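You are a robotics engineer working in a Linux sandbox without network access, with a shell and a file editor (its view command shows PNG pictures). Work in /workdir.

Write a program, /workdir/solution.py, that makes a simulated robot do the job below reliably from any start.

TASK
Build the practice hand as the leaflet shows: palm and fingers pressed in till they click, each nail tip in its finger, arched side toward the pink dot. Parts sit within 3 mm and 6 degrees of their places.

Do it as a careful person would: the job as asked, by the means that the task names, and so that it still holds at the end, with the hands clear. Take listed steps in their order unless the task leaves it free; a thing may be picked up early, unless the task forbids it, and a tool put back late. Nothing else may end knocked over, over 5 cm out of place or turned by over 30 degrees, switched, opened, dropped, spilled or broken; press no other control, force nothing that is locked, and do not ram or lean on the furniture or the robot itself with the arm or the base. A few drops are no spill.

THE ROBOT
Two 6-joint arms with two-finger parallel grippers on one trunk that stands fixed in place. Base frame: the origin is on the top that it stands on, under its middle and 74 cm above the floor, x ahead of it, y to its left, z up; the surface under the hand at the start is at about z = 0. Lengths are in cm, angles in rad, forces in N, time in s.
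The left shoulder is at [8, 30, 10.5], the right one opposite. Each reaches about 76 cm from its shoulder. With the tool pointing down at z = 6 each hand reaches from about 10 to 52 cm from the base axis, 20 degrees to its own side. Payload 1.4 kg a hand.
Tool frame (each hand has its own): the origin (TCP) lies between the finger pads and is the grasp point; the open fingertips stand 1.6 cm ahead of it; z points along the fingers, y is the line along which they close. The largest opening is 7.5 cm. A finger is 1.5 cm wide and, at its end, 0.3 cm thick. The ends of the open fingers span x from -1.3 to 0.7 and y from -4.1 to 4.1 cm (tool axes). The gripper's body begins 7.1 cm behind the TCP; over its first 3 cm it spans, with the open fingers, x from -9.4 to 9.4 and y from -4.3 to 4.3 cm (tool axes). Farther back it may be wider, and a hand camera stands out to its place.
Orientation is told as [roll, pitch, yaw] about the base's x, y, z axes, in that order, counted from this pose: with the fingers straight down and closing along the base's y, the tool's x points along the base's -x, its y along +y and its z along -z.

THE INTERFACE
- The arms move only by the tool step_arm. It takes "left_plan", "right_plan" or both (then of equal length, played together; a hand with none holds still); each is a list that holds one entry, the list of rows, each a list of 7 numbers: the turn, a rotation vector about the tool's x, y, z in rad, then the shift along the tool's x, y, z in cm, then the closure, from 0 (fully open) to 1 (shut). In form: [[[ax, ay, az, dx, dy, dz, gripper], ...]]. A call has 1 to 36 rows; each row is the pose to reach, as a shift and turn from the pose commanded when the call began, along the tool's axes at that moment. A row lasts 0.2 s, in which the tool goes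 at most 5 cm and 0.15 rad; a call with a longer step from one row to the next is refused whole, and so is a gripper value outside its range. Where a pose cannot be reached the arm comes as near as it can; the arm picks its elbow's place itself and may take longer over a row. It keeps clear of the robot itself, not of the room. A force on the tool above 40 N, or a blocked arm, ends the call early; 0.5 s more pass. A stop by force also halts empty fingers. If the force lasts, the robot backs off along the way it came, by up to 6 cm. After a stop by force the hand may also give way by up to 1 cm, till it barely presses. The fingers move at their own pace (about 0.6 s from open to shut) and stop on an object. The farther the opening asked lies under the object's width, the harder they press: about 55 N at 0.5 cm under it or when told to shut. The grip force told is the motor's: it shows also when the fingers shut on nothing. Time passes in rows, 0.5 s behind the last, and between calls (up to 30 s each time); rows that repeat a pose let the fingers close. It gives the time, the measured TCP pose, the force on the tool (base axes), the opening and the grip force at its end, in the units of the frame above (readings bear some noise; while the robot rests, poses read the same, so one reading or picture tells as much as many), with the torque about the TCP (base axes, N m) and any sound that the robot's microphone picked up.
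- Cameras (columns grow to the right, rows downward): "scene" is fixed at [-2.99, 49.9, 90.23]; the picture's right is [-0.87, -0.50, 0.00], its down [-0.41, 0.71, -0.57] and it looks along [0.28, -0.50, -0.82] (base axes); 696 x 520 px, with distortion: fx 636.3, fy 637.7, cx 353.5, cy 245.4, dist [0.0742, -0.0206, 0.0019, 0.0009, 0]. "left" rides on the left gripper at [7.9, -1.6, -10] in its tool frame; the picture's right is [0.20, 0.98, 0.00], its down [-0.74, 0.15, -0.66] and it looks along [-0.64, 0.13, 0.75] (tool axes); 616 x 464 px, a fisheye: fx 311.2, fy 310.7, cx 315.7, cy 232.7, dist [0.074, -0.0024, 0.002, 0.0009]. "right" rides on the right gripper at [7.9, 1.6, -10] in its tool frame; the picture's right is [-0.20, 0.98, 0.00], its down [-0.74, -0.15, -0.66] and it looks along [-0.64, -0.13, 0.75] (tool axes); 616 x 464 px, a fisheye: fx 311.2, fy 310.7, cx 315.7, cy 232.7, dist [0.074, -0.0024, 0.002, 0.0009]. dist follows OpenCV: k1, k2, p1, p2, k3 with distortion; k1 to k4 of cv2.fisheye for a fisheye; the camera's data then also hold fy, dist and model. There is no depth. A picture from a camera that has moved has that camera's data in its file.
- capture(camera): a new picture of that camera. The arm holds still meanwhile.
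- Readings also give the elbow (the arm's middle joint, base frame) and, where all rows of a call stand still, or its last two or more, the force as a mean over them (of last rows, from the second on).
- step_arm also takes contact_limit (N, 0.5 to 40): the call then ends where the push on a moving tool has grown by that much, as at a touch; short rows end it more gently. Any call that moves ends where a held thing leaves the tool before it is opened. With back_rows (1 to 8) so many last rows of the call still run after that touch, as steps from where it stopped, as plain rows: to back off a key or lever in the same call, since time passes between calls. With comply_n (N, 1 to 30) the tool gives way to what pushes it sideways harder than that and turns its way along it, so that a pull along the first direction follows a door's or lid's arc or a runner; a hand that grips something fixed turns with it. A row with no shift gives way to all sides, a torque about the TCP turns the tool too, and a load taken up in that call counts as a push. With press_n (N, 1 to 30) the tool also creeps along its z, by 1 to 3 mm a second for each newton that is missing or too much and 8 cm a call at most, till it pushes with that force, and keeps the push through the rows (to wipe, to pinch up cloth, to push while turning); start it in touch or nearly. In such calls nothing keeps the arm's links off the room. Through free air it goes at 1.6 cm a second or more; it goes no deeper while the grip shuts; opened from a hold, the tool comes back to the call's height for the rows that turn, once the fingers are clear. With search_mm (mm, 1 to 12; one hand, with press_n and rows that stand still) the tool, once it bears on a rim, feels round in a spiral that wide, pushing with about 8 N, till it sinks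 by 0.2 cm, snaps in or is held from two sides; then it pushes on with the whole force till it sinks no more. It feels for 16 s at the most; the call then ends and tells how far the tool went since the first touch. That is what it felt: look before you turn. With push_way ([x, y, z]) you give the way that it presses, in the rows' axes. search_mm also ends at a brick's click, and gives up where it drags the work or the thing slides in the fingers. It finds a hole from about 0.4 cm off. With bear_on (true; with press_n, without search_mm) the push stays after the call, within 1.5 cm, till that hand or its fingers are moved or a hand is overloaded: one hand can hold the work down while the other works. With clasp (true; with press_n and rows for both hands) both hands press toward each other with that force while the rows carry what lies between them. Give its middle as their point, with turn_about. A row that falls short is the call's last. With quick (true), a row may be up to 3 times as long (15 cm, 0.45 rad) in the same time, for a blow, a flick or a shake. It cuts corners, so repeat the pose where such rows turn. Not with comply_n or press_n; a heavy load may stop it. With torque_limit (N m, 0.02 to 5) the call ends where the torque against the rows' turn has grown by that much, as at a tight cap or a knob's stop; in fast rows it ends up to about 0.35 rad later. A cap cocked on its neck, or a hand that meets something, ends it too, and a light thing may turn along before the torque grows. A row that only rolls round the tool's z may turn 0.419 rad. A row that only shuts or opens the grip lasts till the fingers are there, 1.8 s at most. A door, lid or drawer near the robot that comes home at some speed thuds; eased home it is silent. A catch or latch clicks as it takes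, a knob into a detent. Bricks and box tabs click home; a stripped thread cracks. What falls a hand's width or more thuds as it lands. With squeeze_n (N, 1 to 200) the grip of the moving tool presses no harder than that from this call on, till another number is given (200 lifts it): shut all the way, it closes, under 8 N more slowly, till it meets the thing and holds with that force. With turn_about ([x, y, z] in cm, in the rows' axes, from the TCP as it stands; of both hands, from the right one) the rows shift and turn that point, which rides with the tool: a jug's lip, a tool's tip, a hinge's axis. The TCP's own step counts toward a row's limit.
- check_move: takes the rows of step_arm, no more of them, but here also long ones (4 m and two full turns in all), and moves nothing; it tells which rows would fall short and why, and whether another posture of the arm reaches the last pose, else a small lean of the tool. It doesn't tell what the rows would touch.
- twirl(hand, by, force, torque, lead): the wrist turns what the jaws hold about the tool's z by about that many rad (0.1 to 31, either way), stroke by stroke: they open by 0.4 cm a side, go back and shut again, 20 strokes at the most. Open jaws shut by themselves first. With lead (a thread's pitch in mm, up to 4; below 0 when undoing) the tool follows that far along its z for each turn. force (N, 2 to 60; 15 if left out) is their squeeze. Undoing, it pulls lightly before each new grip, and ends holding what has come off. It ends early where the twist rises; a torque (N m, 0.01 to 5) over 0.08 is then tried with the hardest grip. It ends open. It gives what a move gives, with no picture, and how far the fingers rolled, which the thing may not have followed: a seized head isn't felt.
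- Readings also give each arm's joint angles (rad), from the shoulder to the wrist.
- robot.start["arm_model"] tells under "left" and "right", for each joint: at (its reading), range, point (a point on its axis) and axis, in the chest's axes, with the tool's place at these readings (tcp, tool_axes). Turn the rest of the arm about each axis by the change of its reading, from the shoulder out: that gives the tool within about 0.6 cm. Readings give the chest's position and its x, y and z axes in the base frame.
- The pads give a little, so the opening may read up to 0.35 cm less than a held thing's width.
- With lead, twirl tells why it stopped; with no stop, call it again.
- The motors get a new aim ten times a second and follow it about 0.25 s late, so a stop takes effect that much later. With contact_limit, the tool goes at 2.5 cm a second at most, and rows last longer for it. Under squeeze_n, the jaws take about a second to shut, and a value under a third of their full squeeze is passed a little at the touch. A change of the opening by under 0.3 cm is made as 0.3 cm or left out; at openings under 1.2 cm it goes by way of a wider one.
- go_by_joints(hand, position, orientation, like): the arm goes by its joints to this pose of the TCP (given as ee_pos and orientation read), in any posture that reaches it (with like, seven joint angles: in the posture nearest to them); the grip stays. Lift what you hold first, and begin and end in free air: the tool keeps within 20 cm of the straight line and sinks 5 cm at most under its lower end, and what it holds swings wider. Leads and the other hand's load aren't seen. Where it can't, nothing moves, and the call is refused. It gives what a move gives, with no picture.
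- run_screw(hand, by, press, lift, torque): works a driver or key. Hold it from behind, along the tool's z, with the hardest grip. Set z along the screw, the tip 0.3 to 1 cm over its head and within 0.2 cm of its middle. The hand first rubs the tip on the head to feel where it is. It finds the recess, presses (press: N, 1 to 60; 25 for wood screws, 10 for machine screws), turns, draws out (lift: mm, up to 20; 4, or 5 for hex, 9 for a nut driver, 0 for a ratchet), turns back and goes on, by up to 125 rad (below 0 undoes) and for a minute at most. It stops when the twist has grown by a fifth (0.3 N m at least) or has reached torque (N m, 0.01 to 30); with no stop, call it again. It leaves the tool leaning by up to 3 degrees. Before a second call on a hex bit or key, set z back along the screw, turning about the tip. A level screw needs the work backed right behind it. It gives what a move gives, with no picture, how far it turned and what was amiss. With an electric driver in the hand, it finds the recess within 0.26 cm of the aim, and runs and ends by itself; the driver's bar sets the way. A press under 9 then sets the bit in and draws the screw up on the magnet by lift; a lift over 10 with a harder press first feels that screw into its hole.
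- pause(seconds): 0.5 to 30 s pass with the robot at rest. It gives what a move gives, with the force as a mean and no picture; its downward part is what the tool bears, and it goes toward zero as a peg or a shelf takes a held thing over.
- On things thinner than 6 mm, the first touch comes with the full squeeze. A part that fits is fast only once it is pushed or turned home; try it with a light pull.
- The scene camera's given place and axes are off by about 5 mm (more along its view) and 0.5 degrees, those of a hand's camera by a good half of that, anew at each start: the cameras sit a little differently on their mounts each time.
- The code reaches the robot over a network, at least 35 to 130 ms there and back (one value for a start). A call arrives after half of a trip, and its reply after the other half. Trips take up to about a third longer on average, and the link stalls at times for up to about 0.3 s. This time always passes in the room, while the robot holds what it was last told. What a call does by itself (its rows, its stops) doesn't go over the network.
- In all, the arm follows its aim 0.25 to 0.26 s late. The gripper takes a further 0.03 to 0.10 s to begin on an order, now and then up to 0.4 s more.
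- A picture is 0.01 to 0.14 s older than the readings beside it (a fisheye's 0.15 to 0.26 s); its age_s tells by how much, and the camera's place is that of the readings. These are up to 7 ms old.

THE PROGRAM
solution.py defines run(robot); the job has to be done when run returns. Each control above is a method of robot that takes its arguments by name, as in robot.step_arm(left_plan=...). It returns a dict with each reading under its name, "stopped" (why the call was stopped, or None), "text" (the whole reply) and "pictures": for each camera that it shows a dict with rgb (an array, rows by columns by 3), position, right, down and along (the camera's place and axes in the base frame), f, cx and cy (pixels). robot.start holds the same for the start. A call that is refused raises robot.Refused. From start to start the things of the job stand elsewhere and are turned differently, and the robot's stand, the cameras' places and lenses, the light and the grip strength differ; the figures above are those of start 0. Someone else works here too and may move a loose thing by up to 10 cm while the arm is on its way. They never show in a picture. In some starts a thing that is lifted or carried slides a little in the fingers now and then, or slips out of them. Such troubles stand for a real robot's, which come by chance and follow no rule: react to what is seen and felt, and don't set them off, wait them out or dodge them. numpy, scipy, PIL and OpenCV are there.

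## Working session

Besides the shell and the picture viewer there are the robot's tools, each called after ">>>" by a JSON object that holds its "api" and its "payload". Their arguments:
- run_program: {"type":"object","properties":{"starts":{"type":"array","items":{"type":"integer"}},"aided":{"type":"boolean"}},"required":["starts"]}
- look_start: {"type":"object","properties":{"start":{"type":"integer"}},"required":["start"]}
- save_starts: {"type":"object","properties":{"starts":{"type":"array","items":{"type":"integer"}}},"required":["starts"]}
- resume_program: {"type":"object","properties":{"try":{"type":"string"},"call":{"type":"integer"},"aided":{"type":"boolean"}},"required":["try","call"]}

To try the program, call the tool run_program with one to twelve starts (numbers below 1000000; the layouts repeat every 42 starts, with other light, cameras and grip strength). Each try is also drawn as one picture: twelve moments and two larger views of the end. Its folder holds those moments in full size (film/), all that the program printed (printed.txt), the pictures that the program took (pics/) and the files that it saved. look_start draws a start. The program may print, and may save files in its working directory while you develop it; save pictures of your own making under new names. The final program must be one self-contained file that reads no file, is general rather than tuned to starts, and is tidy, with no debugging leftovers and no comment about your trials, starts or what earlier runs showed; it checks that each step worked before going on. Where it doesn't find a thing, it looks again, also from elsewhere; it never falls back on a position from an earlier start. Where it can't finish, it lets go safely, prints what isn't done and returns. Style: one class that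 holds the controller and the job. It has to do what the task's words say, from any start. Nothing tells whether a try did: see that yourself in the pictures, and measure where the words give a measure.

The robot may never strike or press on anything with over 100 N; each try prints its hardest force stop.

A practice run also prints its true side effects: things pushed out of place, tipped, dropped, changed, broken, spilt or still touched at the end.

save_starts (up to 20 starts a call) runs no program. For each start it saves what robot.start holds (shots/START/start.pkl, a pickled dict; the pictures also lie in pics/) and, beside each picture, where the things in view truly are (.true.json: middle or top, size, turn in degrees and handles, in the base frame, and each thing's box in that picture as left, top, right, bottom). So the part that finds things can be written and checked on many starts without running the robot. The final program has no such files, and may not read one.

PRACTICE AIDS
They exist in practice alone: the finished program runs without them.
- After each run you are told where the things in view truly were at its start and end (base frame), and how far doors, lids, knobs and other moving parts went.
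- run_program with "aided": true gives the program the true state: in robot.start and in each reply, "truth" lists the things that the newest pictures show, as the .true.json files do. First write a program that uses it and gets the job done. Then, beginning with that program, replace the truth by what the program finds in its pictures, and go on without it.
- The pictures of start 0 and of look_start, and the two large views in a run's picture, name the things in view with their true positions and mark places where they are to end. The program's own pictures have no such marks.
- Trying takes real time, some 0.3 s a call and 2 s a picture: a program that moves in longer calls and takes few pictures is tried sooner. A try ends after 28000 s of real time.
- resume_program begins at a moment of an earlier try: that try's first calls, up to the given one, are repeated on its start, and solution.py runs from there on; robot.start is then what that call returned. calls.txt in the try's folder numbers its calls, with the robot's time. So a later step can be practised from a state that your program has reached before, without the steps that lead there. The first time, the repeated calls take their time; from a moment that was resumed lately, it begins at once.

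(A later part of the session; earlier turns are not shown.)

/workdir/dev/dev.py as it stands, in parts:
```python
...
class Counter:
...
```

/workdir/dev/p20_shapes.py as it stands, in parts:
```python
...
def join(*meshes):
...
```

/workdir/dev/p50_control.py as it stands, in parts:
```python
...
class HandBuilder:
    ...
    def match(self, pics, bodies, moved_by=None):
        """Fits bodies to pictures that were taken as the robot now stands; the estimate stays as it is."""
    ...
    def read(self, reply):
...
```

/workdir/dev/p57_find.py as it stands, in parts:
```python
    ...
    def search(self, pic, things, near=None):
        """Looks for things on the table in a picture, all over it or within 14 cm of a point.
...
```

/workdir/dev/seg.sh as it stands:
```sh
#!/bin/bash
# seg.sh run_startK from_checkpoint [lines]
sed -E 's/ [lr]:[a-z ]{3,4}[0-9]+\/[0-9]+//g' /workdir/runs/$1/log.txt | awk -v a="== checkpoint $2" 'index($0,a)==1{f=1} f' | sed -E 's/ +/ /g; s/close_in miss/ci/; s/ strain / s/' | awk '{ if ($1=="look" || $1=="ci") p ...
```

>>> {"api": "run_program", "payload": {"starts": [248,265,286,259,267,268,275,262,282,281,271,278], "aided": true}}

```text
start 248: the program ran to its end; ended at 2183 s after 1040 calls; force stops 0; side effects: none; picture: runs/051_start248/film.png
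truly, at the start (base frame, cm): wrist cuff middle [8.2, 12.8, 0.5], turned 118.0 degrees; wrist piece middle [18.9, 24.3, 1.5], turned 149.0 degrees; yellow nail tip middle [14.3, -9.7, 2.2], turned -96.0 degrees; purple nail tip middle [13.0, -23.2, 2.2], turned -96.0 degrees; teal nail tip middle [14.0, -13.1, 2.2], turned -96.0 degrees; blue nail tip middle [13.3, -19.9, 2.2], turned -96.0 degrees; red nail tip middle [13.6, -16.5, 2.2], turned -96.0 degrees; palm middle [34.3, 31.1, 1.7], turned -15.0 degrees; long finger middle [31.1, -31.6, 5.3], turned -90.0 degrees; medium finger middle [31.0, -19.0, 4.8], turned -90.0 degrees; medium finger middle [31.0, -27.4, 4.8], turned -90.0 degrees; short finger middle [9.8, -3.7, 0.9], turned -123.0 degrees; thumb middle [27.7, -11.7, 1.0], turned 135.0 degrees; practice hand leaflet middle [54.6, -28.6, 13.3], turned -81.0 degrees; finger rack middle [31.0, -23.2, 0.9], turned -90.0 degrees; tip rack middle [13.6, -16.5, 0.7], turned -96.0 degrees
truly, at the end (base frame, cm): wrist cuff middle [26.0, 0.0, 1.9], turned 91.0 degrees; wrist piece middle [26.0, 0.0, 3.9], turned -90.0 degrees; yellow nail tip middle [25.7, 1.1, 21.1], turned -90.0 degrees; purple nail tip middle [25.7, 3.3, 20.0], turned -93.0 degrees; teal nail tip middle [25.7, -1.1, 20.0], turned -90.0 degrees; blue nail tip middle [25.7, -3.3, 18.5], turned -90.0 degrees; red nail tip middle [25.7, 7.1, 14.7], turned -90.0 degrees; palm middle [26.0, 1.3, 9.4], turned -90.0 degrees; long finger middle [26.0, 1.1, 16.9], turned -90.0 degrees; medium finger middle [26.0, 3.3, 16.4], turned -91.0 degrees; medium finger middle [26.0, -1.1, 16.4], turned -90.0 degrees; short finger middle [26.0, -3.3, 15.6], turned -90.0 degrees; thumb middle [26.0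, 6.5, 11.8], turned -90.0 degrees; practice hand leaflet middle [54.6, -28.6, 13.3], turned -81.0 degrees; finger rack middle [31.0, -23.2, 0.9], turned -89.0 degrees
The hand is built.
ODD

start 265: the program ran to its end; ended at 3138 s after 1499 calls; force stops 1, the hardest at 40 N; side effects: none; picture: runs/051_start265/film.png
truly, at the start (base frame, cm): wrist cuff middle [48.3, 33.2, 0.5], turned 93.0 degrees; wrist piece middle [31.2, 45.7, 1.5], turned 27.0 degrees; yellow nail tip middle [34.7, 3.4, 2.2], turned -99.0 degrees; purple nail tip middle [32.5, -10.0, 2.2], turned -99.0 degrees; teal nail tip middle [34.2, 0.1, 2.2], turned -99.0 degrees; blue nail tip middle [33.1, -6.6, 2.2], turned -99.0 degrees; red nail tip middle [33.6, -3.3, 2.2], turned -99.0 degrees; palm middle [15.4, 49.2, 1.7], turned -139.0 degrees; long finger middle [41.4, -6.9, 5.3], turned -103.0 degrees; medium finger middle [44.2, 5.3, 4.8], turned -103.0 degrees; medium finger middle [42.3, -2.9, 4.8], turned -103.0 degrees; short finger middle [15.3, 5.0, 0.9], turned -47.0 degrees; thumb middle [49.2, 20.1, 0.9], turned -171.0 degrees; hand stand middle [36.0, 25.0, 3.8], turned -90.0 degrees; tip rack middle [33.6, -3.3, 0.7], turned -99.0 degrees; finger rack middle [43.3, 1.2, 0.9], turned -103.0 degrees
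truly, at the end (base frame, cm): wrist cuff middle [35.4, 26.0, 1.9], turned 77.0 degrees; wrist piece middle [35.4, 26.0, 3.9], turned -103.0 degrees; yellow nail tip middle [35.4, 27.2, 21.1], turned -103.0 degrees; purple nail tip middle [35.8, 29.3, 20.0], turned -103.0 degrees; teal nail tip middle [36.0, 41.7, 0.2], turned 140.0 degrees; blue nail tip middle [33.0, -6.5, 2.2], turned -100.0 degrees; red nail tip middle [36.3, 32.8, 15.0], turned -98.0 degrees; palm middle [35.7, 27.4, 9.4], turned -103.0 degrees; long finger middle [35.6, 27.2, 16.9], turned -103.0 degrees; medium finger middle [36.1, 29.3, 16.4], turned -103.0 degrees; medium finger middle [35.2, 25.0, 16.4], turned -102.0 degrees; short finger middle [34.7, 22.9, 15.6], turned -103.0 degrees; thumb middle [36.8, 32.5, 11.8], turned -100.0 degrees; hand stand middle [35.4, 26.1, 3.8], turned -103.0 degrees; finger rack middle [43.3, 1.2, 0.9], turned -103.0 degrees
teal nail: the teal nail is the other way round
teal nail: the teal nail is the other way round
teal nail: the jaws don't get to the teal nail
teal nail: the teal nail is the other way round
Traceback (most recent call last):
ValueError: high - low < 0

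start 286: the program ran to its end; ended at 2598 s after 1270 calls; force stops 0; side effects: none; picture: runs/051_start286/film.png
truly, at the start (base frame, cm): wrist cuff middle [22.4, 18.6, 0.5], turned 14.0 degrees; wrist piece middle [28.4, 52.2, 1.5], turned -63.0 degrees; yellow nail tip middle [26.2, -1.0, 2.2], turned -98.0 degrees; purple nail tip middle [24.4, -14.5, 2.2], turned -98.0 degrees; teal nail tip middle [25.7, -4.3, 2.2], turned -98.0 degrees; blue nail tip middle [24.8, -11.1, 2.2], turned -98.0 degrees; red nail tip middle [25.3, -7.7, 2.2], turned -98.0 degrees; palm middle [23.9, 31.8, 1.7], turned -45.0 degrees; long finger middle [41.3, -13.8, 5.3], turned -89.0 degrees; medium finger middle [41.1, -1.2, 4.8], turned -89.0 degrees; medium finger middle [41.2, -9.6, 4.8], turned -89.0 degrees; short finger middle [54.3, -0.9, 0.9], turned -57.0 degrees; thumb middle [54.2, 7.7, 0.9], turned -96.0 degrees; hand stand middle [36.0, 15.0, 3.8], turned -90.0 degrees; finger rack middle [41.2, -5.4, 0.9], turned -89.0 degrees; tip rack middle [25.3, -7.7, 0.7], turned -98.0 degrees
truly, at the end (base frame, cm): wrist cuff middle [36.1, 15.1, 1.9], turned -91.0 degrees; wrist piece middle [36.1, 15.1, 3.9], turned 90.0 degrees; yellow nail tip middle [35.8, 16.3, 21.1], turned -91.0 degrees; purple nail tip middle [35.9, 18.4, 20.0], turned -92.0 degrees; teal nail tip middle [35.8, 14.0, 20.0], turned -91.0 degrees; blue nail tip middle [35.7, 11.8, 18.5], turned -91.0 degrees; red nail tip middle [35.9, 22.2, 14.7], turned -90.0 degrees; palm middle [36.1, 16.4, 9.4], turned -91.0 degrees; long finger middle [36.1, 16.2, 16.9], turned -91.0 degrees; medium finger middle [36.1, 18.4, 16.4], turned -92.0 degrees; medium finger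 middle [36.0, 14.0, 16.4], turned -91.0 degrees; short finger middle [36.0, 11.8, 15.6], turned -91.0 degrees; thumb middle [36.2, 21.6, 11.8], turned -90.0 degrees; hand stand middle [36.1, 15.1, 3.8], turned -91.0 degrees
RES yellow B dy -0.6 True ( -0.1   0.2  -7.7|-0.2 -0.1  0.1) [ 0.02  0.64 -0.77]
RES yellow A dy -0.6 True ( -0.3   0.2  -7.7|-0.3  0.1 -0.1) [ 0.02  0.64 -0.77]
RES yellow C dy -0.6 True ( -0.0   0.0  -8.2|-0.4  0.7 -0.1) [ 0.02  0.64 -0.76]
RES yellow D dy -0.6 True ( -0.2  -0.3  -8.4|-1.8  0.2 -0.3) [ 0.01  0.65 -0.76]
The hand is built.
ODD

start 259: the program ran to its end; ended at 2403 s after 1264 calls; force stops 0; side effects: none; picture: runs/051_start259/film.png
truly, at the start (base frame, cm): wrist cuff middle [22.6, 14.6, 0.5], turned -112.0 degrees; yellow nail tip middle [27.3, 1.9, 2.2], turned -87.0 degrees; purple nail tip middle [27.9, -11.7, 2.2], turned -87.0 degrees; teal nail tip middle [27.4, -1.5, 2.2], turned -87.0 degrees; blue nail tip middle [27.7, -8.3, 2.2], turned -87.0 degrees; red nail tip middle [27.6, -4.9, 2.2], turned -87.0 degrees; palm middle [33.9, 39.3, 1.7], turned -149.0 degrees; long finger middle [43.8, -20.7, 5.3], turned -67.0 degrees; medium finger middle [39.0, -9.1, 4.8], turned -67.0 degrees; medium finger middle [42.2, -16.8, 4.8], turned -67.0 degrees; short finger middle [44.3, 3.8, 0.9], turned -111.0 degrees; thumb middle [15.9, -6.8, 0.9], turned -129.0 degrees; hand stand middle [36.0, 15.0, 3.8], turned -90.0 degrees; finger rack middle [40.6, -12.9, 0.9], turned -67.0 degrees; tip rack middle [27.6, -4.9, 0.7], turned -87.0 degrees; practice hand leaflet middle [68.1, -16.7, 13.3], turned -81.0 degrees
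truly, at the end (base frame, cm): wrist cuff middle [36.1, 15.0, 1.9], turned -90.0 degrees; wrist piece middle [36.0, 15.0, 3.9], turned 91.0 degrees; yellow nail tip middle [35.8, 16.1, 21.1], turned -91.0 degrees; purple nail tip middle [35.8, 18.3, 20.0], turned -89.0 degrees; teal nail tip middle [35.8, 13.9, 20.0], turned -91.0 degrees; blue nail tip middle [35.7, 11.7, 18.5], turned -90.0 degrees; red nail tip middle [35.8, 22.1, 14.7], turned -90.0 degrees; palm middle [36.1, 16.3, 9.4], turned -90.0 degrees; long finger middle [36.0, 16.1, 16.9], turned -91.0 degrees; medium finger middle [36.1, 18.3, 16.4], turned -89.0 degrees; medium finger middle [36.0, 13.9, 16.4], turned -91.0 degrees; short finger middle [36.0, 11.7, 15.6], turned -90.0 degrees; thumb middle [36.1, 21.6, 11.8], turned -90.0 degrees; hand stand middle [36.0, 15.0, 3.8], turned -90.0 degrees
RES yellow D dy -0.0 True ( -0.3  -0.0  -7.6|-1.0  0.1 -0.0) [ 0.03  0.6  -0.8 ]
RES yellow B dy -0.0 True ( -0.3   0.2  -8.0|-0.4 -0.1  0.2) [ 0.03  0.61 -0.8 ]
RES yellow C dy -0.0 True (  0.5   0.0  -8.5|-1.0  0.1  0.3) [ 0.03  0.6  -0.8 ]
RES yellow A dy -0.0 True ( -0.5   0.2  -7.0|-0.7  0.1  0.7) [ 0.03  0.6  -0.8 ]
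The hand is built.
ODD

start 267: the program ran to its end; ended at 2519 s after 1304 calls; force stops 0; side effects: none; picture: runs/051_start267/film.png
truly, at the start (base frame, cm): wrist cuff middle [28.3, 30.0, 0.5], turned -157.0 degrees; wrist piece middle [23.1, 12.9, 1.5], turned -176.0 degrees; yellow nail tip middle [30.9, -0.6, 2.2], turned -90.0 degrees; purple nail tip middle [31.0, -14.2, 2.2], turned -90.0 degrees; teal nail tip middle [30.9, -4.0, 2.2], turned -90.0 degrees; blue nail tip middle [31.0, -10.8, 2.2], turned -90.0 degrees; red nail tip middle [31.0, -7.4, 2.2], turned -90.0 degrees; palm middle [40.8, 46.0, 1.7], turned -144.0 degrees; long finger middle [43.7, -17.4, 5.3], turned -70.0 degrees; medium finger middle [39.4, -5.5, 4.8], turned -70.0 degrees; medium finger middle [42.3, -13.4, 4.8], turned -70.0 degrees; short finger middle [20.4, 4.0, 0.9], turned 94.0 degrees; thumb middle [25.3, -22.0, 0.9], turned 77.0 degrees; hand stand middle [36.0, 15.0, 3.8], turned -90.0 degrees; finger rack middle [40.8, -9.5, 0.9], turned -70.0 degrees; practice hand leaflet middle [62.6, -19.7, 13.3], turned -77.0 degrees
truly, at the end (base frame, cm): wrist cuff middle [36.0, 15.0, 1.9], turned 90.0 degrees; wrist piece middle [36.1, 15.0, 3.9], turned 91.0 degrees; yellow nail tip middle [35.8, 16.1, 21.1], turned -91.0 degrees; purple nail tip middle [35.8, 18.3, 20.0], turned -91.0 degrees; teal nail tip middle [35.8, 13.9, 20.0], turned -91.0 degrees; blue nail tip middle [35.8, 11.7, 18.5], turned -90.0 degrees; red nail tip middle [35.8, 22.1, 14.7], turned -89.0 degrees; palm middle [36.1, 16.3, 9.4], turned -90.0 degrees; long finger middle [36.1, 16.1, 16.9], turned -91.0 degrees; medium finger middle [36.1, 18.3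, 16.4], turned -91.0 degrees; medium finger middle [36.1, 13.9, 16.4], turned -91.0 degrees; short finger middle [36.0, 11.7, 15.6], turned -90.0 degrees; thumb middle [36.1, 21.5, 11.8], turned -89.0 degrees; hand stand middle [36.1, 15.0, 3.8], turned -90.0 degrees
RES yellow B dy 0.4 True ( -0.4  -0.3  -7.8|-1.6 -0.3  0.4) [ 0.03  0.6  -0.8 ]
RES yellow C dy 0.4 True (  0.3  -0.5  -7.5|-2.2 -0.1  0.4) [ 0.04  0.6  -0.8 ]
RES yellow A dy 0.4 True (  0.4  -0.1  -8.0|-0.9  0.1  0.1) [ 0.04  0.58 -0.81]
RES yellow D dy 0.4 True ( -0.2  -0.1  -6.8|-1.5 -0.3  0.0) [ 0.03  0.54 -0.84]
The hand is built.
ODD

start 268: the program ran to its end; ended at 2815 s after 1446 calls; force stops 0; side effects: none; picture: runs/051_start268/film.png
truly, at the start (base frame, cm): wrist cuff middle [22.7, 21.3, 0.5], turned 14.0 degrees; wrist piece middle [33.2, 34.9, 1.5], turned -65.0 degrees; palm middle [44.9, 29.9, 1.7], turned -78.0 degrees; long finger middle [45.6, -12.4, 5.3], turned -69.0 degrees; medium finger middle [41.1, -0.6, 4.8], turned -69.0 degrees; medium finger middle [44.1, -8.5, 4.8], turned -69.0 degrees; short finger middle [45.9, -24.5, 0.9], turned 118.0 degrees; thumb middle [24.4, -16.0, 0.9], turned 97.0 degrees; hand stand middle [36.0, 15.0, 3.8], turned -90.0 degrees; finger rack middle [42.6, -4.5, 0.9], turned -69.0 degrees; tip rack middle [22.8, 1.9, 0.7], turned -76.0 degrees; practice hand leaflet middle [65.1, -0.2, 13.3], turned -89.0 degrees
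truly, at the end (base frame, cm): wrist cuff middle [36.0, 15.0, 1.9], turned -89.0 degrees; wrist piece middle [36.1, 15.0, 3.9], turned -89.0 degrees; yellow nail tip middle [35.8, 16.1, 21.1], turned -91.0 degrees; purple nail tip middle [35.8, 18.3, 20.0], turned -92.0 degrees; teal nail tip middle [35.8, 13.9, 20.0], turned -90.0 degrees; blue nail tip middle [35.8, 11.7, 18.5], turned -90.0 degrees; red nail tip middle [35.8, 22.0, 14.7], turned -90.0 degrees; palm middle [36.1, 16.3, 9.4], turned -90.0 degrees; long finger middle [36.1, 16.1, 16.9], turned -91.0 degrees; medium finger middle [36.1, 18.3, 16.4], turned -92.0 degrees; medium finger middle [36.1, 13.9, 16.4], turned -90.0 degrees; short finger middle [36.1, 11.7, 15.6], turned -90.0 degrees; thumb middle [36.1, 21.5, 11.8], turned -90.0 degrees
RES yellow D dy -0.1 True (  0.1  -0.5  -9.1|-1.3  0.3 -0.1) [ 0.05  0.62 -0.78]
RES yellow A dy -0.1 True ( -0.1  -0.1  -8.0|-0.6 -0.1  0.2) [ 0.06  0.62 -0.78]
RES yellow B dy -0.1 True (  0.1  -0.2  -8.1|-0.8  0.0  0.0) [ 0.06  0.62 -0.78]
RES yellow C dy -0.1 True (  0.4  -0.2  -8.0|-1.2  0.2  0.1) [ 0.07  0.62 -0.78]
The hand is built.
ODD

start 275: the program ran to its end; ended at 3510 s after 1518 calls; force stops 0; side effects: none; picture: runs/051_start275/film.png
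truly, at the start (base frame, cm): wrist cuff middle [41.9, 31.3, 0.5], turned -15.0 degrees; wrist piece middle [24.6, 18.8, 1.5], turned -26.0 degrees; yellow nail tip middle [25.4, 3.2, 2.2], turned -121.0 degrees; purple nail tip middle [18.5, -8.5, 2.2], turned -121.0 degrees; teal nail tip middle [23.7, 0.3, 2.2], turned -121.0 degrees; blue nail tip middle [20.3, -5.5, 2.2], turned -121.0 degrees; red nail tip middle [22.0, -2.6, 2.2], turned -121.0 degrees; palm middle [44.6, 45.2, 1.7], turned -112.0 degrees; long finger middle [40.8, -18.3, 5.3], turned -80.0 degrees; medium finger middle [38.7, -5.9, 4.8], turned -80.0 degrees; medium finger middle [40.1, -14.2, 4.8], turned -80.0 degrees; short finger middle [35.2, 7.0, 0.9], turned 89.0 degrees; thumb middle [31.8, -22.7, 0.9], turned -176.0 degrees; hand stand middle [36.0, 15.0, 3.8], turned -90.0 degrees; finger rack middle [39.4, -10.0, 0.9], turned -80.0 degrees; practice hand leaflet middle [64.5, -9.2, 13.3], turned -109.0 degrees
truly, at the end (base frame, cm): wrist cuff middle [36.1, 14.8, 1.9], turned -88.0 degrees; wrist piece middle [36.1, 14.8, 3.9], turned -87.0 degrees; yellow nail tip middle [35.8, 15.9, 21.1], turned -88.0 degrees; purple nail tip middle [12.6, 37.5, 0.2], turned 163.0 degrees; teal nail tip middle [35.9, 13.6, 20.0], turned -89.0 degrees; blue nail tip middle [35.9, 11.5, 18.5], turned -88.0 degrees; red nail tip middle [31.9, 22.7, 0.2], turned 119.0 degrees; palm middle [36.1, 16.1, 9.4], turned -88.0 degrees; long finger middle [36.1, 15.9, 16.9], turned -88.0 degrees; medium finger middle [36.0, 18.1, 16.4], turned -90.0 degrees; medium finger middle [36.1, 13.7, 16.4], turned -89.0 degrees; short finger middle [36.2, 11.5, 15.6], turned -88.0 degrees; thumb middle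 [35.9, 21.3, 11.8], turned -87.0 degrees; hand stand middle [36.1, 14.8, 3.8], turned -88.0 degrees
purple nail: no way to take the purple nail
purple nail: the purple nail is the other way round
purple nail: no way to take the purple nail
the red nail couldn't be put in its place
Not done: red nail, purple nail
ODD red:-9,-36,-144/-153/90 pur:-202,-224,-197/-109/90

start 262: the program ran to its end; ended at 4456 s after 2191 calls; force stops 0; side effects: ph tip teal on the floor; picture: runs/051_start262/film.png
truly, at the start (base frame, cm): wrist cuff middle [24.3, 0.5, 0.5], turned 170.0 degrees; wrist piece middle [29.8, 19.2, 1.5], turned -89.0 degrees; yellow nail tip middle [32.4, -23.8, 2.2], turned -81.0 degrees; purple nail tip middle [34.5, -37.3, 2.2], turned -81.0 degrees; teal nail tip middle [32.9, -27.2, 2.2], turned -81.0 degrees; blue nail tip middle [34.0, -33.9, 2.2], turned -81.0 degrees; red nail tip middle [33.4, -30.6, 2.2], turned -81.0 degrees; palm middle [55.1, 16.0, 1.7], turned -37.0 degrees; long finger middle [48.8, -37.4, 5.3], turned -77.0 degrees; medium finger middle [45.9, -25.2, 4.8], turned -77.0 degrees; medium finger middle [47.9, -33.4, 4.8], turned -77.0 degrees; short finger middle [22.0, -19.0, 0.9], turned -98.0 degrees; thumb middle [44.9, -5.4, 0.9], turned -17.0 degrees; tip rack middle [33.4, -30.6, 0.7], turned -81.0 degrees; finger rack middle [46.9, -29.3, 0.9], turned -77.0 degrees; hand stand middle [36.0, -10.0, 3.8], turned -90.0 degrees
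truly, at the end (base frame, cm): wrist cuff middle [36.1, -10.0, 1.9], turned -90.0 degrees; wrist piece middle [36.1, -10.1, 3.9], turned -89.0 degrees; yellow nail tip middle [35.8, -9.0, 21.1], turned -91.0 degrees; purple nail tip middle [35.8, -6.8, 20.0], turned -88.0 degrees; blue nail tip middle [35.9, -13.4, 18.5], turned -88.0 degrees; red nail tip middle [35.7, -3.0, 14.7], turned -88.0 degrees; palm middle [36.1, -8.7, 9.4], turned -89.0 degrees; long finger middle [36.1, -8.9, 16.9], turned -91.0 degrees; medium finger middle [36.1, -6.8, 16.4], turned -88.0 degrees; medium finger middle [36.1, -11.1, 16.4], turned -89.0 degrees; short finger middle [36.1, -13.3, 15.6], turned -88.0 degrees; thumb middle [36.0, -3.5, 11.8], turned -88.0 degrees; tip rack middle [33.5, -30.6, 0.7], turned -81.0 degrees; finger rack middle [46.8, -29.3, 0.9], turned -77.0 degrees
teal nail: the teal nail wasn't found
teal nail: the teal nail wasn't found
teal nail: out of bench time
the teal nail couldn't be put in its place
Not done: teal nail
ODD tea:75,-321,-937/147/90

start 282: the program ran to its end; ended at 1786 s after 845 calls; force stops 0; side effects: none; picture: runs/051_start282/film.png
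truly, at the start (base frame, cm): wrist cuff middle [17.3, -14.4, 0.5], turned -34.0 degrees; wrist piece middle [28.8, 21.6, 1.5], turned 170.0 degrees; yellow nail tip middle [30.9, -13.3, 2.2], turned -95.0 degrees; purple nail tip middle [29.7, -26.9, 2.2], turned -95.0 degrees; teal nail tip middle [30.6, -16.7, 2.2], turned -95.0 degrees; blue nail tip middle [30.0, -23.5, 2.2], turned -95.0 degrees; red nail tip middle [30.3, -20.1, 2.2], turned -95.0 degrees; palm middle [16.6, 3.6, 1.7], turned -127.0 degrees; long finger middle [43.0, -32.4, 5.3], turned -90.0 degrees; medium finger middle [43.0, -19.8, 4.8], turned -90.0 degrees; medium finger middle [43.0, -28.2, 4.8], turned -90.0 degrees; short finger middle [18.4, -21.8, 0.9], turned 130.0 degrees; thumb middle [32.9, -36.5, 0.9], turned 131.0 degrees; finger rack middle [43.0, -24.0, 0.9], turned -90.0 degrees; tip rack middle [30.3, -20.1, 0.7], turned -95.0 degrees; practice hand leaflet middle [60.6, -23.7, 13.3], turned -86.0 degrees
truly, at the end (base frame, cm): wrist cuff middle [36.0, 0.0, 1.9], turned 90.0 degrees; wrist piece middle [36.0, 0.0, 3.9], turned 91.0 degrees; yellow nail tip middle [35.8, 1.1, 21.1], turned -90.0 degrees; purple nail tip middle [35.8, 3.3, 20.0], turned -91.0 degrees; teal nail tip middle [35.7, -1.1, 20.0], turned -91.0 degrees; blue nail tip middle [35.7, -3.3, 18.5], turned -91.0 degrees; red nail tip middle [35.8, 7.2, 14.7], turned -91.0 degrees; palm middle [36.0, 1.3, 9.4], turned -90.0 degrees; long finger middle [36.0, 1.1, 16.9], turned -90.0 degrees; medium finger middle [36.0, 3.3, 16.4], turned -91.0 degrees; medium finger middle [36.0, -1.1, 16.4], turned -91.0 degrees; short finger middle [36.0, -3.3, 15.6], turned -91.0 degrees; thumb middle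 [36.1, 6.6, 11.8], turned -91.0 degrees; finger rack middle [43.0, -24.0, 0.9], turned -90.0 degrees; tip rack middle [30.6, -20.1, 0.7], turned -94.0 degrees; practice hand leaflet middle [60.6, -23.7, 13.3], turned -86.0 degrees
The hand is built.
ODD

start 281: the program ran to its end; ended at 2521 s after 1309 calls; force stops 0; side effects: none; picture: runs/051_start281/film.png
truly, at the start (base frame, cm): wrist cuff middle [57.4, 27.7, 0.5], turned -34.0 degrees; wrist piece middle [36.1, 19.3, 1.5], turned -143.0 degrees; yellow nail tip middle [28.0, -9.0, 2.2], turned -121.0 degrees; purple nail tip middle [21.1, -20.8, 2.2], turned -121.0 degrees; teal nail tip middle [26.3, -12.0, 2.2], turned -121.0 degrees; blue nail tip middle [22.9, -17.8, 2.2], turned -121.0 degrees; red nail tip middle [24.6, -14.9, 2.2], turned -121.0 degrees; palm middle [32.5, 36.7, 1.7], turned -119.0 degrees; long finger middle [37.8, -27.0, 5.3], turned -92.0 degrees; medium finger middle [38.3, -14.5, 4.8], turned -92.0 degrees; medium finger middle [38.0, -22.8, 4.8], turned -92.0 degrees; short finger middle [47.7, -14.4, 0.9], turned -42.0 degrees; thumb middle [23.9, 2.7, 0.9], turned 18.0 degrees; finger rack middle [38.1, -18.7, 0.9], turned -92.0 degrees; tip rack middle [24.6, -14.9, 0.7], turned -121.0 degrees; hand stand middle [36.0, 5.0, 3.8], turned -90.0 degrees
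truly, at the end (base frame, cm): wrist cuff middle [36.0, 5.0, 1.9], turned -89.0 degrees; wrist piece middle [36.1, 5.0, 3.9], turned 91.0 degrees; yellow nail tip middle [35.8, 6.1, 21.1], turned -90.0 degrees; purple nail tip middle [35.8, 8.2, 20.0], turned -88.0 degrees; teal nail tip middle [35.8, 3.9, 20.0], turned -90.0 degrees; blue nail tip middle [35.8, 1.6, 18.5], turned -90.0 degrees; red nail tip middle [35.8, 12.1, 14.7], turned -89.0 degrees; palm middle [36.1, 6.3, 9.4], turned -90.0 degrees; long finger middle [36.1, 6.1, 16.9], turned -90.0 degrees; medium finger middle [36.1, 8.3, 16.4], turned -88.0 degrees; medium finger middle [36.1, 3.9, 16.4], turned -90.0 degrees; short finger middle [36.1, 1.7, 15.6], turned -90.0 degrees; thumb middle [36.1, 11.5, 11.8], turned -89.0 degrees; finger rack middle [38.1, -18.6, 0.9], turned -92.0 degrees; tip rack middle [24.5, -14.9, 0.7], turned -121.0 degrees
RES blue D dy -0.1 False (  2.3  -0.5  -0.4|-7.6 -1.7 -0.9) [0.06 0.99 0.14]
RES blue B dy -0.1 True ( -0.1   0.5  -6.4|-0.1 -0.1  0.5) [0.09 0.98 0.19]
RES blue A dy -0.1 False (  1.0   0.8  -1.1| 0.1 -1.3  0.2) [0.1  0.97 0.2 ]
RES blue C dy -0.1 False (  1.3   0.8  -0.5|-0.6 -0.6  0.1) [0.11 0.97 0.23]
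The hand is built.
ODD

start 271: the program ran to its end; ended at 1928 s after 878 calls; force stops 0; side effects: none; picture: runs/051_start271/film.png
truly, at the start (base frame, cm): wrist cuff middle [38.6, 25.7, 0.5], turned -124.0 degrees; wrist piece middle [20.6, 33.9, 1.5], turned -98.0 degrees; yellow nail tip middle [27.3, -10.4, 2.2], turned -90.0 degrees; purple nail tip middle [27.3, -24.0, 2.2], turned -90.0 degrees; teal nail tip middle [27.3, -13.8, 2.2], turned -90.0 degrees; blue nail tip middle [27.3, -20.6, 2.2], turned -90.0 degrees; red nail tip middle [27.3, -17.2, 2.2], turned -90.0 degrees; palm middle [51.3, 3.3, 1.7], turned -81.0 degrees; long finger middle [41.4, -27.8, 5.3], turned -77.0 degrees; medium finger middle [38.5, -15.5, 4.8], turned -77.0 degrees; medium finger middle [40.4, -23.7, 4.8], turned -77.0 degrees; short finger middle [23.6, 5.8, 0.9], turned -178.0 degrees; thumb middle [19.8, -9.5, 0.9], turned 154.0 degrees; finger rack middle [39.5, -19.6, 0.9], turned -77.0 degrees; practice hand leaflet middle [61.4, -29.1, 13.3], turned -80.0 degrees; tip rack middle [27.3, -17.2, 0.7], turned -90.0 degrees
truly, at the end (base frame, cm): wrist cuff middle [36.0, 5.0, 1.9], turned 90.0 degrees; wrist piece middle [36.0, 5.0, 3.9], turned 91.0 degrees; yellow nail tip middle [35.7, 6.1, 21.1], turned -90.0 degrees; purple nail tip middle [35.7, 8.3, 20.0], turned -90.0 degrees; teal nail tip middle [35.8, 3.9, 20.0], turned -90.0 degrees; blue nail tip middle [35.8, 1.7, 18.5], turned -90.0 degrees; red nail tip middle [35.7, 12.1, 14.7], turned -89.0 degrees; palm middle [36.0, 6.3, 9.4], turned -90.0 degrees; long finger middle [36.0, 6.1, 16.9], turned -90.0 degrees; medium finger middle [36.0, 8.3, 16.4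], turned -90.0 degrees; medium finger middle [36.0, 3.9, 16.4], turned -90.0 degrees; short finger middle [36.1, 1.7, 15.6], turned -90.0 degrees; thumb middle [36.0, 11.5, 11.8], turned -89.0 degrees; finger rack middle [39.5, -19.6, 0.9], turned -77.0 degrees; tip rack middle [27.2, -17.2, 0.7], turned -90.0 degrees; practice hand leaflet middle [61.4, -29.1, 13.3], turned -80.0 degrees
The hand is built.
ODD

start 278: the program ran to its end; ended at 2917 s after 1469 calls; force stops 0; side effects: none; picture: runs/051_start278/film.png
truly, at the start (base frame, cm): wrist cuff middle [41.9, 24.6, 0.5], turned 111.0 degrees; wrist piece middle [30.4, -5.8, 1.5], turned -25.0 degrees; yellow nail tip middle [22.2, -8.0, 2.2], turned -112.0 degrees; purple nail tip middle [17.2, -20.6, 2.2], turned -112.0 degrees; teal nail tip middle [21.0, -11.1, 2.2], turned -112.0 degrees; blue nail tip middle [18.5, -17.4, 2.2], turned -112.0 degrees; red nail tip middle [19.7, -14.3, 2.2], turned -112.0 degrees; palm middle [51.1, 12.1, 1.7], turned 32.0 degrees; long finger middle [43.7, -27.7, 5.3], turned -88.0 degrees; medium finger middle [43.4, -15.1, 4.8], turned -88.0 degrees; medium finger middle [43.6, -23.5, 4.8], turned -88.0 degrees; short finger middle [29.9, -29.0, 0.9], turned -26.0 degrees; thumb middle [49.8, -3.3, 0.9], turned 108.0 degrees; finger rack middle [43.5, -19.3, 0.9], turned -88.0 degrees; hand stand middle [36.0, 5.0, 3.8], turned -90.0 degrees; tip rack middle [19.7, -14.3, 0.7], turned -112.0 degrees
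truly, at the end (base frame, cm): wrist cuff middle [36.0, 4.9, 1.9], turned 90.0 degrees; wrist piece middle [36.1, 5.0, 3.9], turned -90.0 degrees; yellow nail tip middle [35.8, 6.1, 21.1], turned -90.0 degrees; purple nail tip middle [35.8, 8.3, 20.0], turned -90.0 degrees; teal nail tip middle [35.8, 3.9, 20.0], turned -90.0 degrees; blue nail tip middle [35.8, 1.7, 18.5], turned -90.0 degrees; red nail tip middle [35.7, 12.1, 14.7], turned -88.0 degrees; palm middle [36.1, 6.3, 9.4], turned -90.0 degrees; long finger middle [36.1, 6.1, 16.9], turned -90.0 degrees; medium finger middle [36.1, 8.3, 16.4], turned -90.0 degrees; medium finger middle [36.0, 3.9, 16.4], turned -90.0 degrees; short finger middle [36.0, 1.7, 15.6], turned -90.0 degrees; thumb middle [36.1, 11.5, 11.8], turned -90.0 degrees; finger rack middle [43.4, -19.2, 0.9], turned -88.0 degrees
RES blue C dy 0.5 TROUBLE the blue nail slipped out of the left hand
blue nail: the blue nail slipped out of the left hand
blue nail: the blue nail doesn't show in its place
blue nail: the blue nail is the other way round
The hand is built.
ODD
```

```bash
cd /workdir/dev; cat > rs2.py <<'E'
import glob,re,collections
C=collections.defaultdict(collections.Counter)
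for f in sorted(glob.glob('/workdir/runs/051_*/log.txt')):
    row=collections.defaultdict(str); z={}
    for l in open(f):
        if l.startswith('RES'):
            p=l.split(); r={'True':'+','False':'-'}.get(p[5],'!'); row[p[1]]+=p[2]+r+' '
            if '[' in l: z[p[1]]=l[l.rindex('['):].strip()
            steep=float(z.get(p[1],'[0 0 0]')[1:-1].split()[2])<-0.5
            C[(steep,p[2])][r]+=1
    for k,v in row.items(): print(f[-11:-8],k,z.get(k),v)
for k in sorted(C): print(k,dict(C[k]))
E
python rs2.py; tail -14 ../runs/051_start265/log.txt | cut -c1-170
```

```text
259 red [ 0.02  0.4  -0.92] B+ A+ D+ C+ B+ C+ A+ D+ B+ A+ D- C+ 
259 purple [-0.01  0.52 -0.85] A+ B+ C+ D+ D+ B- C+ A+ D+ B+ C+ A+ 
259 yellow [ 0.03  0.6  -0.8 ] A+ B+ C+ D+ D+ B+ C+ A+ D+ B+ C+ A+ 
262 red [-0.02  0.64 -0.77] B- D- 
262 purple [-0.06  0.62 -0.78] A+ C+ D+ B+ A+ B+ C+ D+ C+ A+ B+ D+ 
262 yellow [-0.03  0.74 -0.67] A+ C+ D+ B+ A+ B+ C+ D+ C+ A- B+ D+ 
262 teal [0.15 0.97 0.19] D- C- B+ A+ B+ A! 
262 blue [-0.08  0.5  -0.86] D+ C+ B+ A+ B+ A+ D+ C+ A+ C+ D+ B+ 
265 red [ 0.03  0.64 -0.77] A- D+ B+ C+ D- C- A- B- D- B! 
265 purple [ 0.01  0.4  -0.92] B+ C+ D+ A+ A+ D+ C+ B+ D+ A+ C+ B+ 
265 yellow [-0.02  0.48 -0.88] B+ C+ D+ A+ A+ D+ C+ B+ D+ A+ C+ B+ 
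265 teal [-0.35  0.88  0.32] C+ A+ D- B- D- B+ A! 
267 red [-0.07  0.56 -0.82] D+ B+ A+ C+ A+ C+ D+ B- A- D! 
267 purple [-0.01  0.61 -0.8 ] A+ B+ D+ C+ C+ B- D- A+ B- C+ A+ D+ 
267 yellow [ 0.03  0.54 -0.84] A+ B+ D+ C+ C+ B+ D+ A+ B+ C+ A+ D+ 
268 red [ 0.    0.58 -0.81] C+ B+ D+ A- C+ A+ B+ D+ B+ D- A- C- 
268 purple [ 0.04  0.63 -0.77] C+ B+ D+ A+ D+ A+ C+ B+ D+ A+ B+ C+ 
268 yellow [ 0.07  0.62 -0.78] C+ B+ D+ A+ D+ A+ C+ B+ D+ A+ B+ C+ 
275 red [-0.07  0.7  -0.71] B+ C- A+ D- C- B- A+ D- C+ D- B+ A! 
275 purple [-0.04  0.73 -0.68] C+ A- D- B+ D+ 
275 yellow [-0.01  0.55 -0.84] C+ A+ D+ B+ D+ B- C+ A+ C+ A+ B+ D- 
275 blue [0.12 0.98 0.17] C+ B+ D- A+ B+ C- A+ D- D! 
278 red [-0.01  0.29 -0.96] C+ D+ B+ A- C+ D- B+ A+ C+ A+ D+ B+ 
278 teal [ 0.04  0.72 -0.7 ] D+ C+ A- B+ A+ D+ B+ C+ D+ C+ B+ A+ 
278 blue [0.23 0.93 0.29] D- C+ A- B+ A- D- B- C! 
281 red [ 0.03  0.74 -0.67] B- C+ A+ D+ A+ C+ D- B+ D- C- A- B- 
281 yellow [ 0.01  0.82 -0.57] D+ A+ C+ B- A+ D- B+ C+ C! 
281 blue [0.11 0.97 0.23] A+ D- C- B- A+ C- D- B+ D- B+ A- C- 
286 red [-0.03  0.51 -0.86] A+ B+ D+ C+ A+ B- C+ D+ C+ A+ D+ B+ 
286 purple [-0.01  0.49 -0.87] A+ B+ C+ D+ A+ D+ B+ C+ B+ A- C+ D+ 
286 yellow [ 0.01  0.65 -0.76] A+ B+ C+ D+ A+ D+ B+ C+ B+ A+ C+ D+ 
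(False, 'A') {'+': 6, '!': 2, '-': 3}
(False, 'B') {'+': 8, '-': 3}
(False, 'C') {'-': 5, '+': 3, '!': 1}
(False, 'D') {'-': 10, '!': 1}
(True, 'A') {'+': 59, '-': 11, '!': 1}
(True, 'B') {'+': 59, '-': 12, '!': 1}
(True, 'C') {'+': 65, '-': 5, '!': 1}
(True, 'D') {'+': 58, '-': 15, '!': 1}
    ~~~~~~~~~~~^^^^^^^^
  File "all", line 2518, in advance
    return self.shove(part)
           ~~~~~~~~~~^^^^^^
  File "all", line 2257, in shove
    plan, part.missed = part.parent is None and self.plan_shove(part), 0
                                                ~~~~~~~~~~~~~~~^^^^^^
  File "all", line 2077, in plan_shove
    lean = np.c_[self.rng.uniform(-height, height, (150, 2)), np.zeros(150)]
                 ~~~~~~~~~~~~~~~~^^^^^^^^^^^^^^^^^^^^^^^^^^^
  File "numpy/random/_generator.pyx", line 1098, in numpy.random._generator.Generator.uniform
  File "numpy/random/_common.pyx", line 635, in numpy.random._common.cont
  File "numpy/random/_common.pyx", line 433, in numpy.random._common.check_constraint
ValueError: high - low < 0
```

```bash
cd /workdir/dev; cat > hs2.py <<'E'
import glob,re,sys,collections
C=collections.Counter()
for f in sorted(glob.glob('/workdir/runs/0[345]*_start*/log.txt')):
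    run=f.split('/')[-2]
    if int(run[:3])<39 or run[:3] in('048',): continue
    t=open(f).read()
    if 'checkpoint survey' not in t: continue
    segs=re.split(r'== checkpoint ([\w ]+):',t)
    for body,name in zip(segs[0::2],segs[1::2]):
        if 'nail' not in name or 'grasp width' not in body: continue
        ev=[]
        for l in body.splitlines():
            m=re.search(r'grasp width \S+ (\S+)',l)
            if m: ev.append({'0.32':'F','1.0':'E'}.get(m[1],'o'))
            if l.strip().startswith('peck 0') and ev[-1:]!=['p']: ev.append('p')
            if re.match(r'\w+ nail: ',l) and 'p' not in ev: ev.append('['+l.split('nail: ')[1].replace(name,'')[:30]+']')
        s=''.join(ev); s=s[:s.index('p')] if re.search(r'(?<![a-z] )p$|[FE]p',s) and False else s
        k=ev[:ev.index('p')] if 'p' in ev else ev
        C[''.join(k)[:100]]+=1
for k,v in C.most_common(): print(v,k)
E
python hs2.py
```

```text
205 F
57 E
16 FFF
10 EFE
2 F[DROPPED]ooF
2 F[DROPPED][the jaws don't get to the ]ooF
2 EFF
1 F[DROPPED][the  wasn't found][the  wasn't found][the  wasn't found][the  wasn't found]
1 F[DROPPED]ooE
1 F[DROPPED]ooooo[the  is arched the other way]o[the  is arched the other way]F
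1 F[DROPPED][the jaws don't get to the ]o[the  isn't where it was][the jaws don't get to the ]ooFFF
1 F[DROPPED][the  is arched the other way]o[the  is arched the other way]o[the  is arched the other wa
1 F[DROPPED]o[the  is arched the other way][no room for the right arm][the  is arched the other way][t
1 E[the  jams in its rack]E[the  doesn't show in the jaws][the  doesn't show in the jaws][the  doesn't
1 oo[the  isn't where it was][the  isn't where it was][the  isn't where it was]o[the  slipped out of t
1 E[the jaws didn't close on the ]F
1 E[the jaws didn't close on the ]E[the  slipped out of the right ]ooF
1 E[the jaws didn't close on the ]E
1 [the  isn't where it was][no room for the jaws at the ]E[the  slipped out of the left h][no way to t
1 E[the jaws didn't close on the ]FFF
1 [the  isn't where it was]o[the  slipped out of the right ]ooF
1 [the  isn't where it was][the  wasn't found][the  wasn't found][the  wasn't found]ooFFE
1 [the  doesn't show in its place][the  doesn't show in its place]oo[the  slipped out of the right ]oo
1 [no way to press on the ][no way to press on the ]F
1 E[the  jams in its rack]E[the jaws didn't close on the ]E[the right arm didn't get all t][the jaws d
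1 FFFFFFF
1 FFE
```

```bash
cd /workdir/dev; sq() { awk '/^ search [0-9]+ *$/{n++; next} /^RES|peck/{next} {if(n)print " ("n" empty searches)"; n=0; print}'; }; W=150 ./seg.sh 051_start275 "short finger" 400 | sq | sed -E 's/arch \[[^]]*\] ->//; s/ ci [^;]*;//g' | head -62
```

```text
== checkpoint short finger: call 515 t=1085
 TRUE short finger 0,0,0/0/0 stand [36.0, 15.0] -90.0
 search 113 tip r+2.1/65,2.1/65
 look 114 tip ra q0.70 try8 s12; look 115 tip ra q0.81 try0 s25; way 266 154
pick red nail left 3.8 tool z [ 0. 0.342 -0.94 ] y [-1. 0. 0.]
 look 116 tip ra q0.83 try0 s7; way 276 175
 grasp width 0.96 1.0
 look 117 tip ra q0.81 try0 s6; look 118 tip ra q0.82 tryj0.00 s3; look 119 tip ra q0.60 tryj0.60 s50; jam [468. 285.]
 look 120 red na q0.75 try0 s1;held 0.7 False
 ! 663 step_arm stopped in row 16 (left hand): the held thing left the tool; the commanded pose is now the measured one {'stopped in row 16 (left hand
red nail: the red nail slipped out of the left hand
 look 145 red na q0.15 try8n s5;red nail: the red nail doesn't show in its place
 search 146 red n+1.9/71,1.9/69
 (1 empty searches)
 look 148 red na q0.66 try0 s1;  [ 0. -0.15 -0.23 -0.23]
red nail: no way to take the red nail
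 search 149 red n+2.2/73,2.1/73
 look 150 red na q0.73 try0 s0;  [ 0. -0.1 -0.19 -0.2 ]
red nail: no way to take the red nail
 search 151 red n+2.0/73,2.0/73
 look 152 red na q0.74 try0 s0;  [ 0. -0.09 -0.21 -0.22]
red nail: no way to take the red nail
 look 153 stand q0.75 try1 s11; search 154 red n+1.9/70,1.9/70
 look 155 red na q0.70 try0 s1;  [ 0. -0.15 -0.25 -0.2 ]
red nail: no way to take the red nail
 search 156 red n+2.1/75,2.1/75
 look 157 red na q0.75 try0 s0;  [ 0. -0.09 -0.22 -0.23]
red nail: no way to take the red nail
 search 158 red n+1.9/69,1.8/69
 look 159 red na q0.70 try0 s0;  [ 0. -0.18 -0.28 -0.27]
red nail: no way to take the red nail
 look 160 stand q0.81 try0 s13; search 161 red n+2.2/76,2.2/76
 look 162 red na q0.75 try0 s1;  [ 0. -0.18 -0.25 -0.27]
red nail: no way to take the red nail
== checkpoint red nail: call 704 t=1554
 TRUE red nail -10,-44,-144/-162/90 stand [36.1, 14.8] -88.0
pick purple nail left 14.0 tool z [ 0.574 0. -0.819] y [0. 1. 0.]
 look 163 tip ra q0.83 try0 s4; way 155 79
 grasp width 0.23 0.32
 look 164 tip ra q0.80 try0 s2; look 165 tip ra q0.81 tryj0.00 s1; look 166 tip ra q0.47 tryj0.41 s7; jam [152. 109.]
held inf 10.9
 look 167 purple q0.71 try0 s5; grasp width 0.23 0.32
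 look 168 purple q0.74 try0 s3;held inf 7.1
 look 169 purple q0.77 try0 s4; ci 0 
 look 170 purple q0.73 try0 s2;held 1.2 False
 ! 822 step_arm stopped in row 7 (left hand): the held thing left the tool; the commanded pose is now the measured one {'heard': 'thud', 'stopped in r
purple nail: the purple nail slipped out of the left hand
 look 182 purple q0.13 try8 s9;purple nail: the purple nail doesn't show in its place
 search 183 purpl-0.7/0,0.7/0
 (1 empty searches)
 search 185 purpl+2.3/73,2.3/73
 search 186 purpl+2.2/72,2.2/72
 look 187 purple q0.73 try0 s0;  [ 0. 0. -0.07 -0.07]
purple nail: no way to take the purple nail
 search 188 purpl+2.1/72,2.1/72
 look 189 purple q0.71 try0 s0;  [ 0. -0.01 -0.16 -0.18]
purple nail: no way to take the purple nail
 search 190 purpl+2.0/71,2.0/70
 look 191 purple q0.70 try0 s0;  [ 0. 0. -0.17 -0.11]
purple nail: the purple nail is the other way round
purple nail: no way to take the purple nail
 search 192 purpl+2.1/72,2.1/72
```

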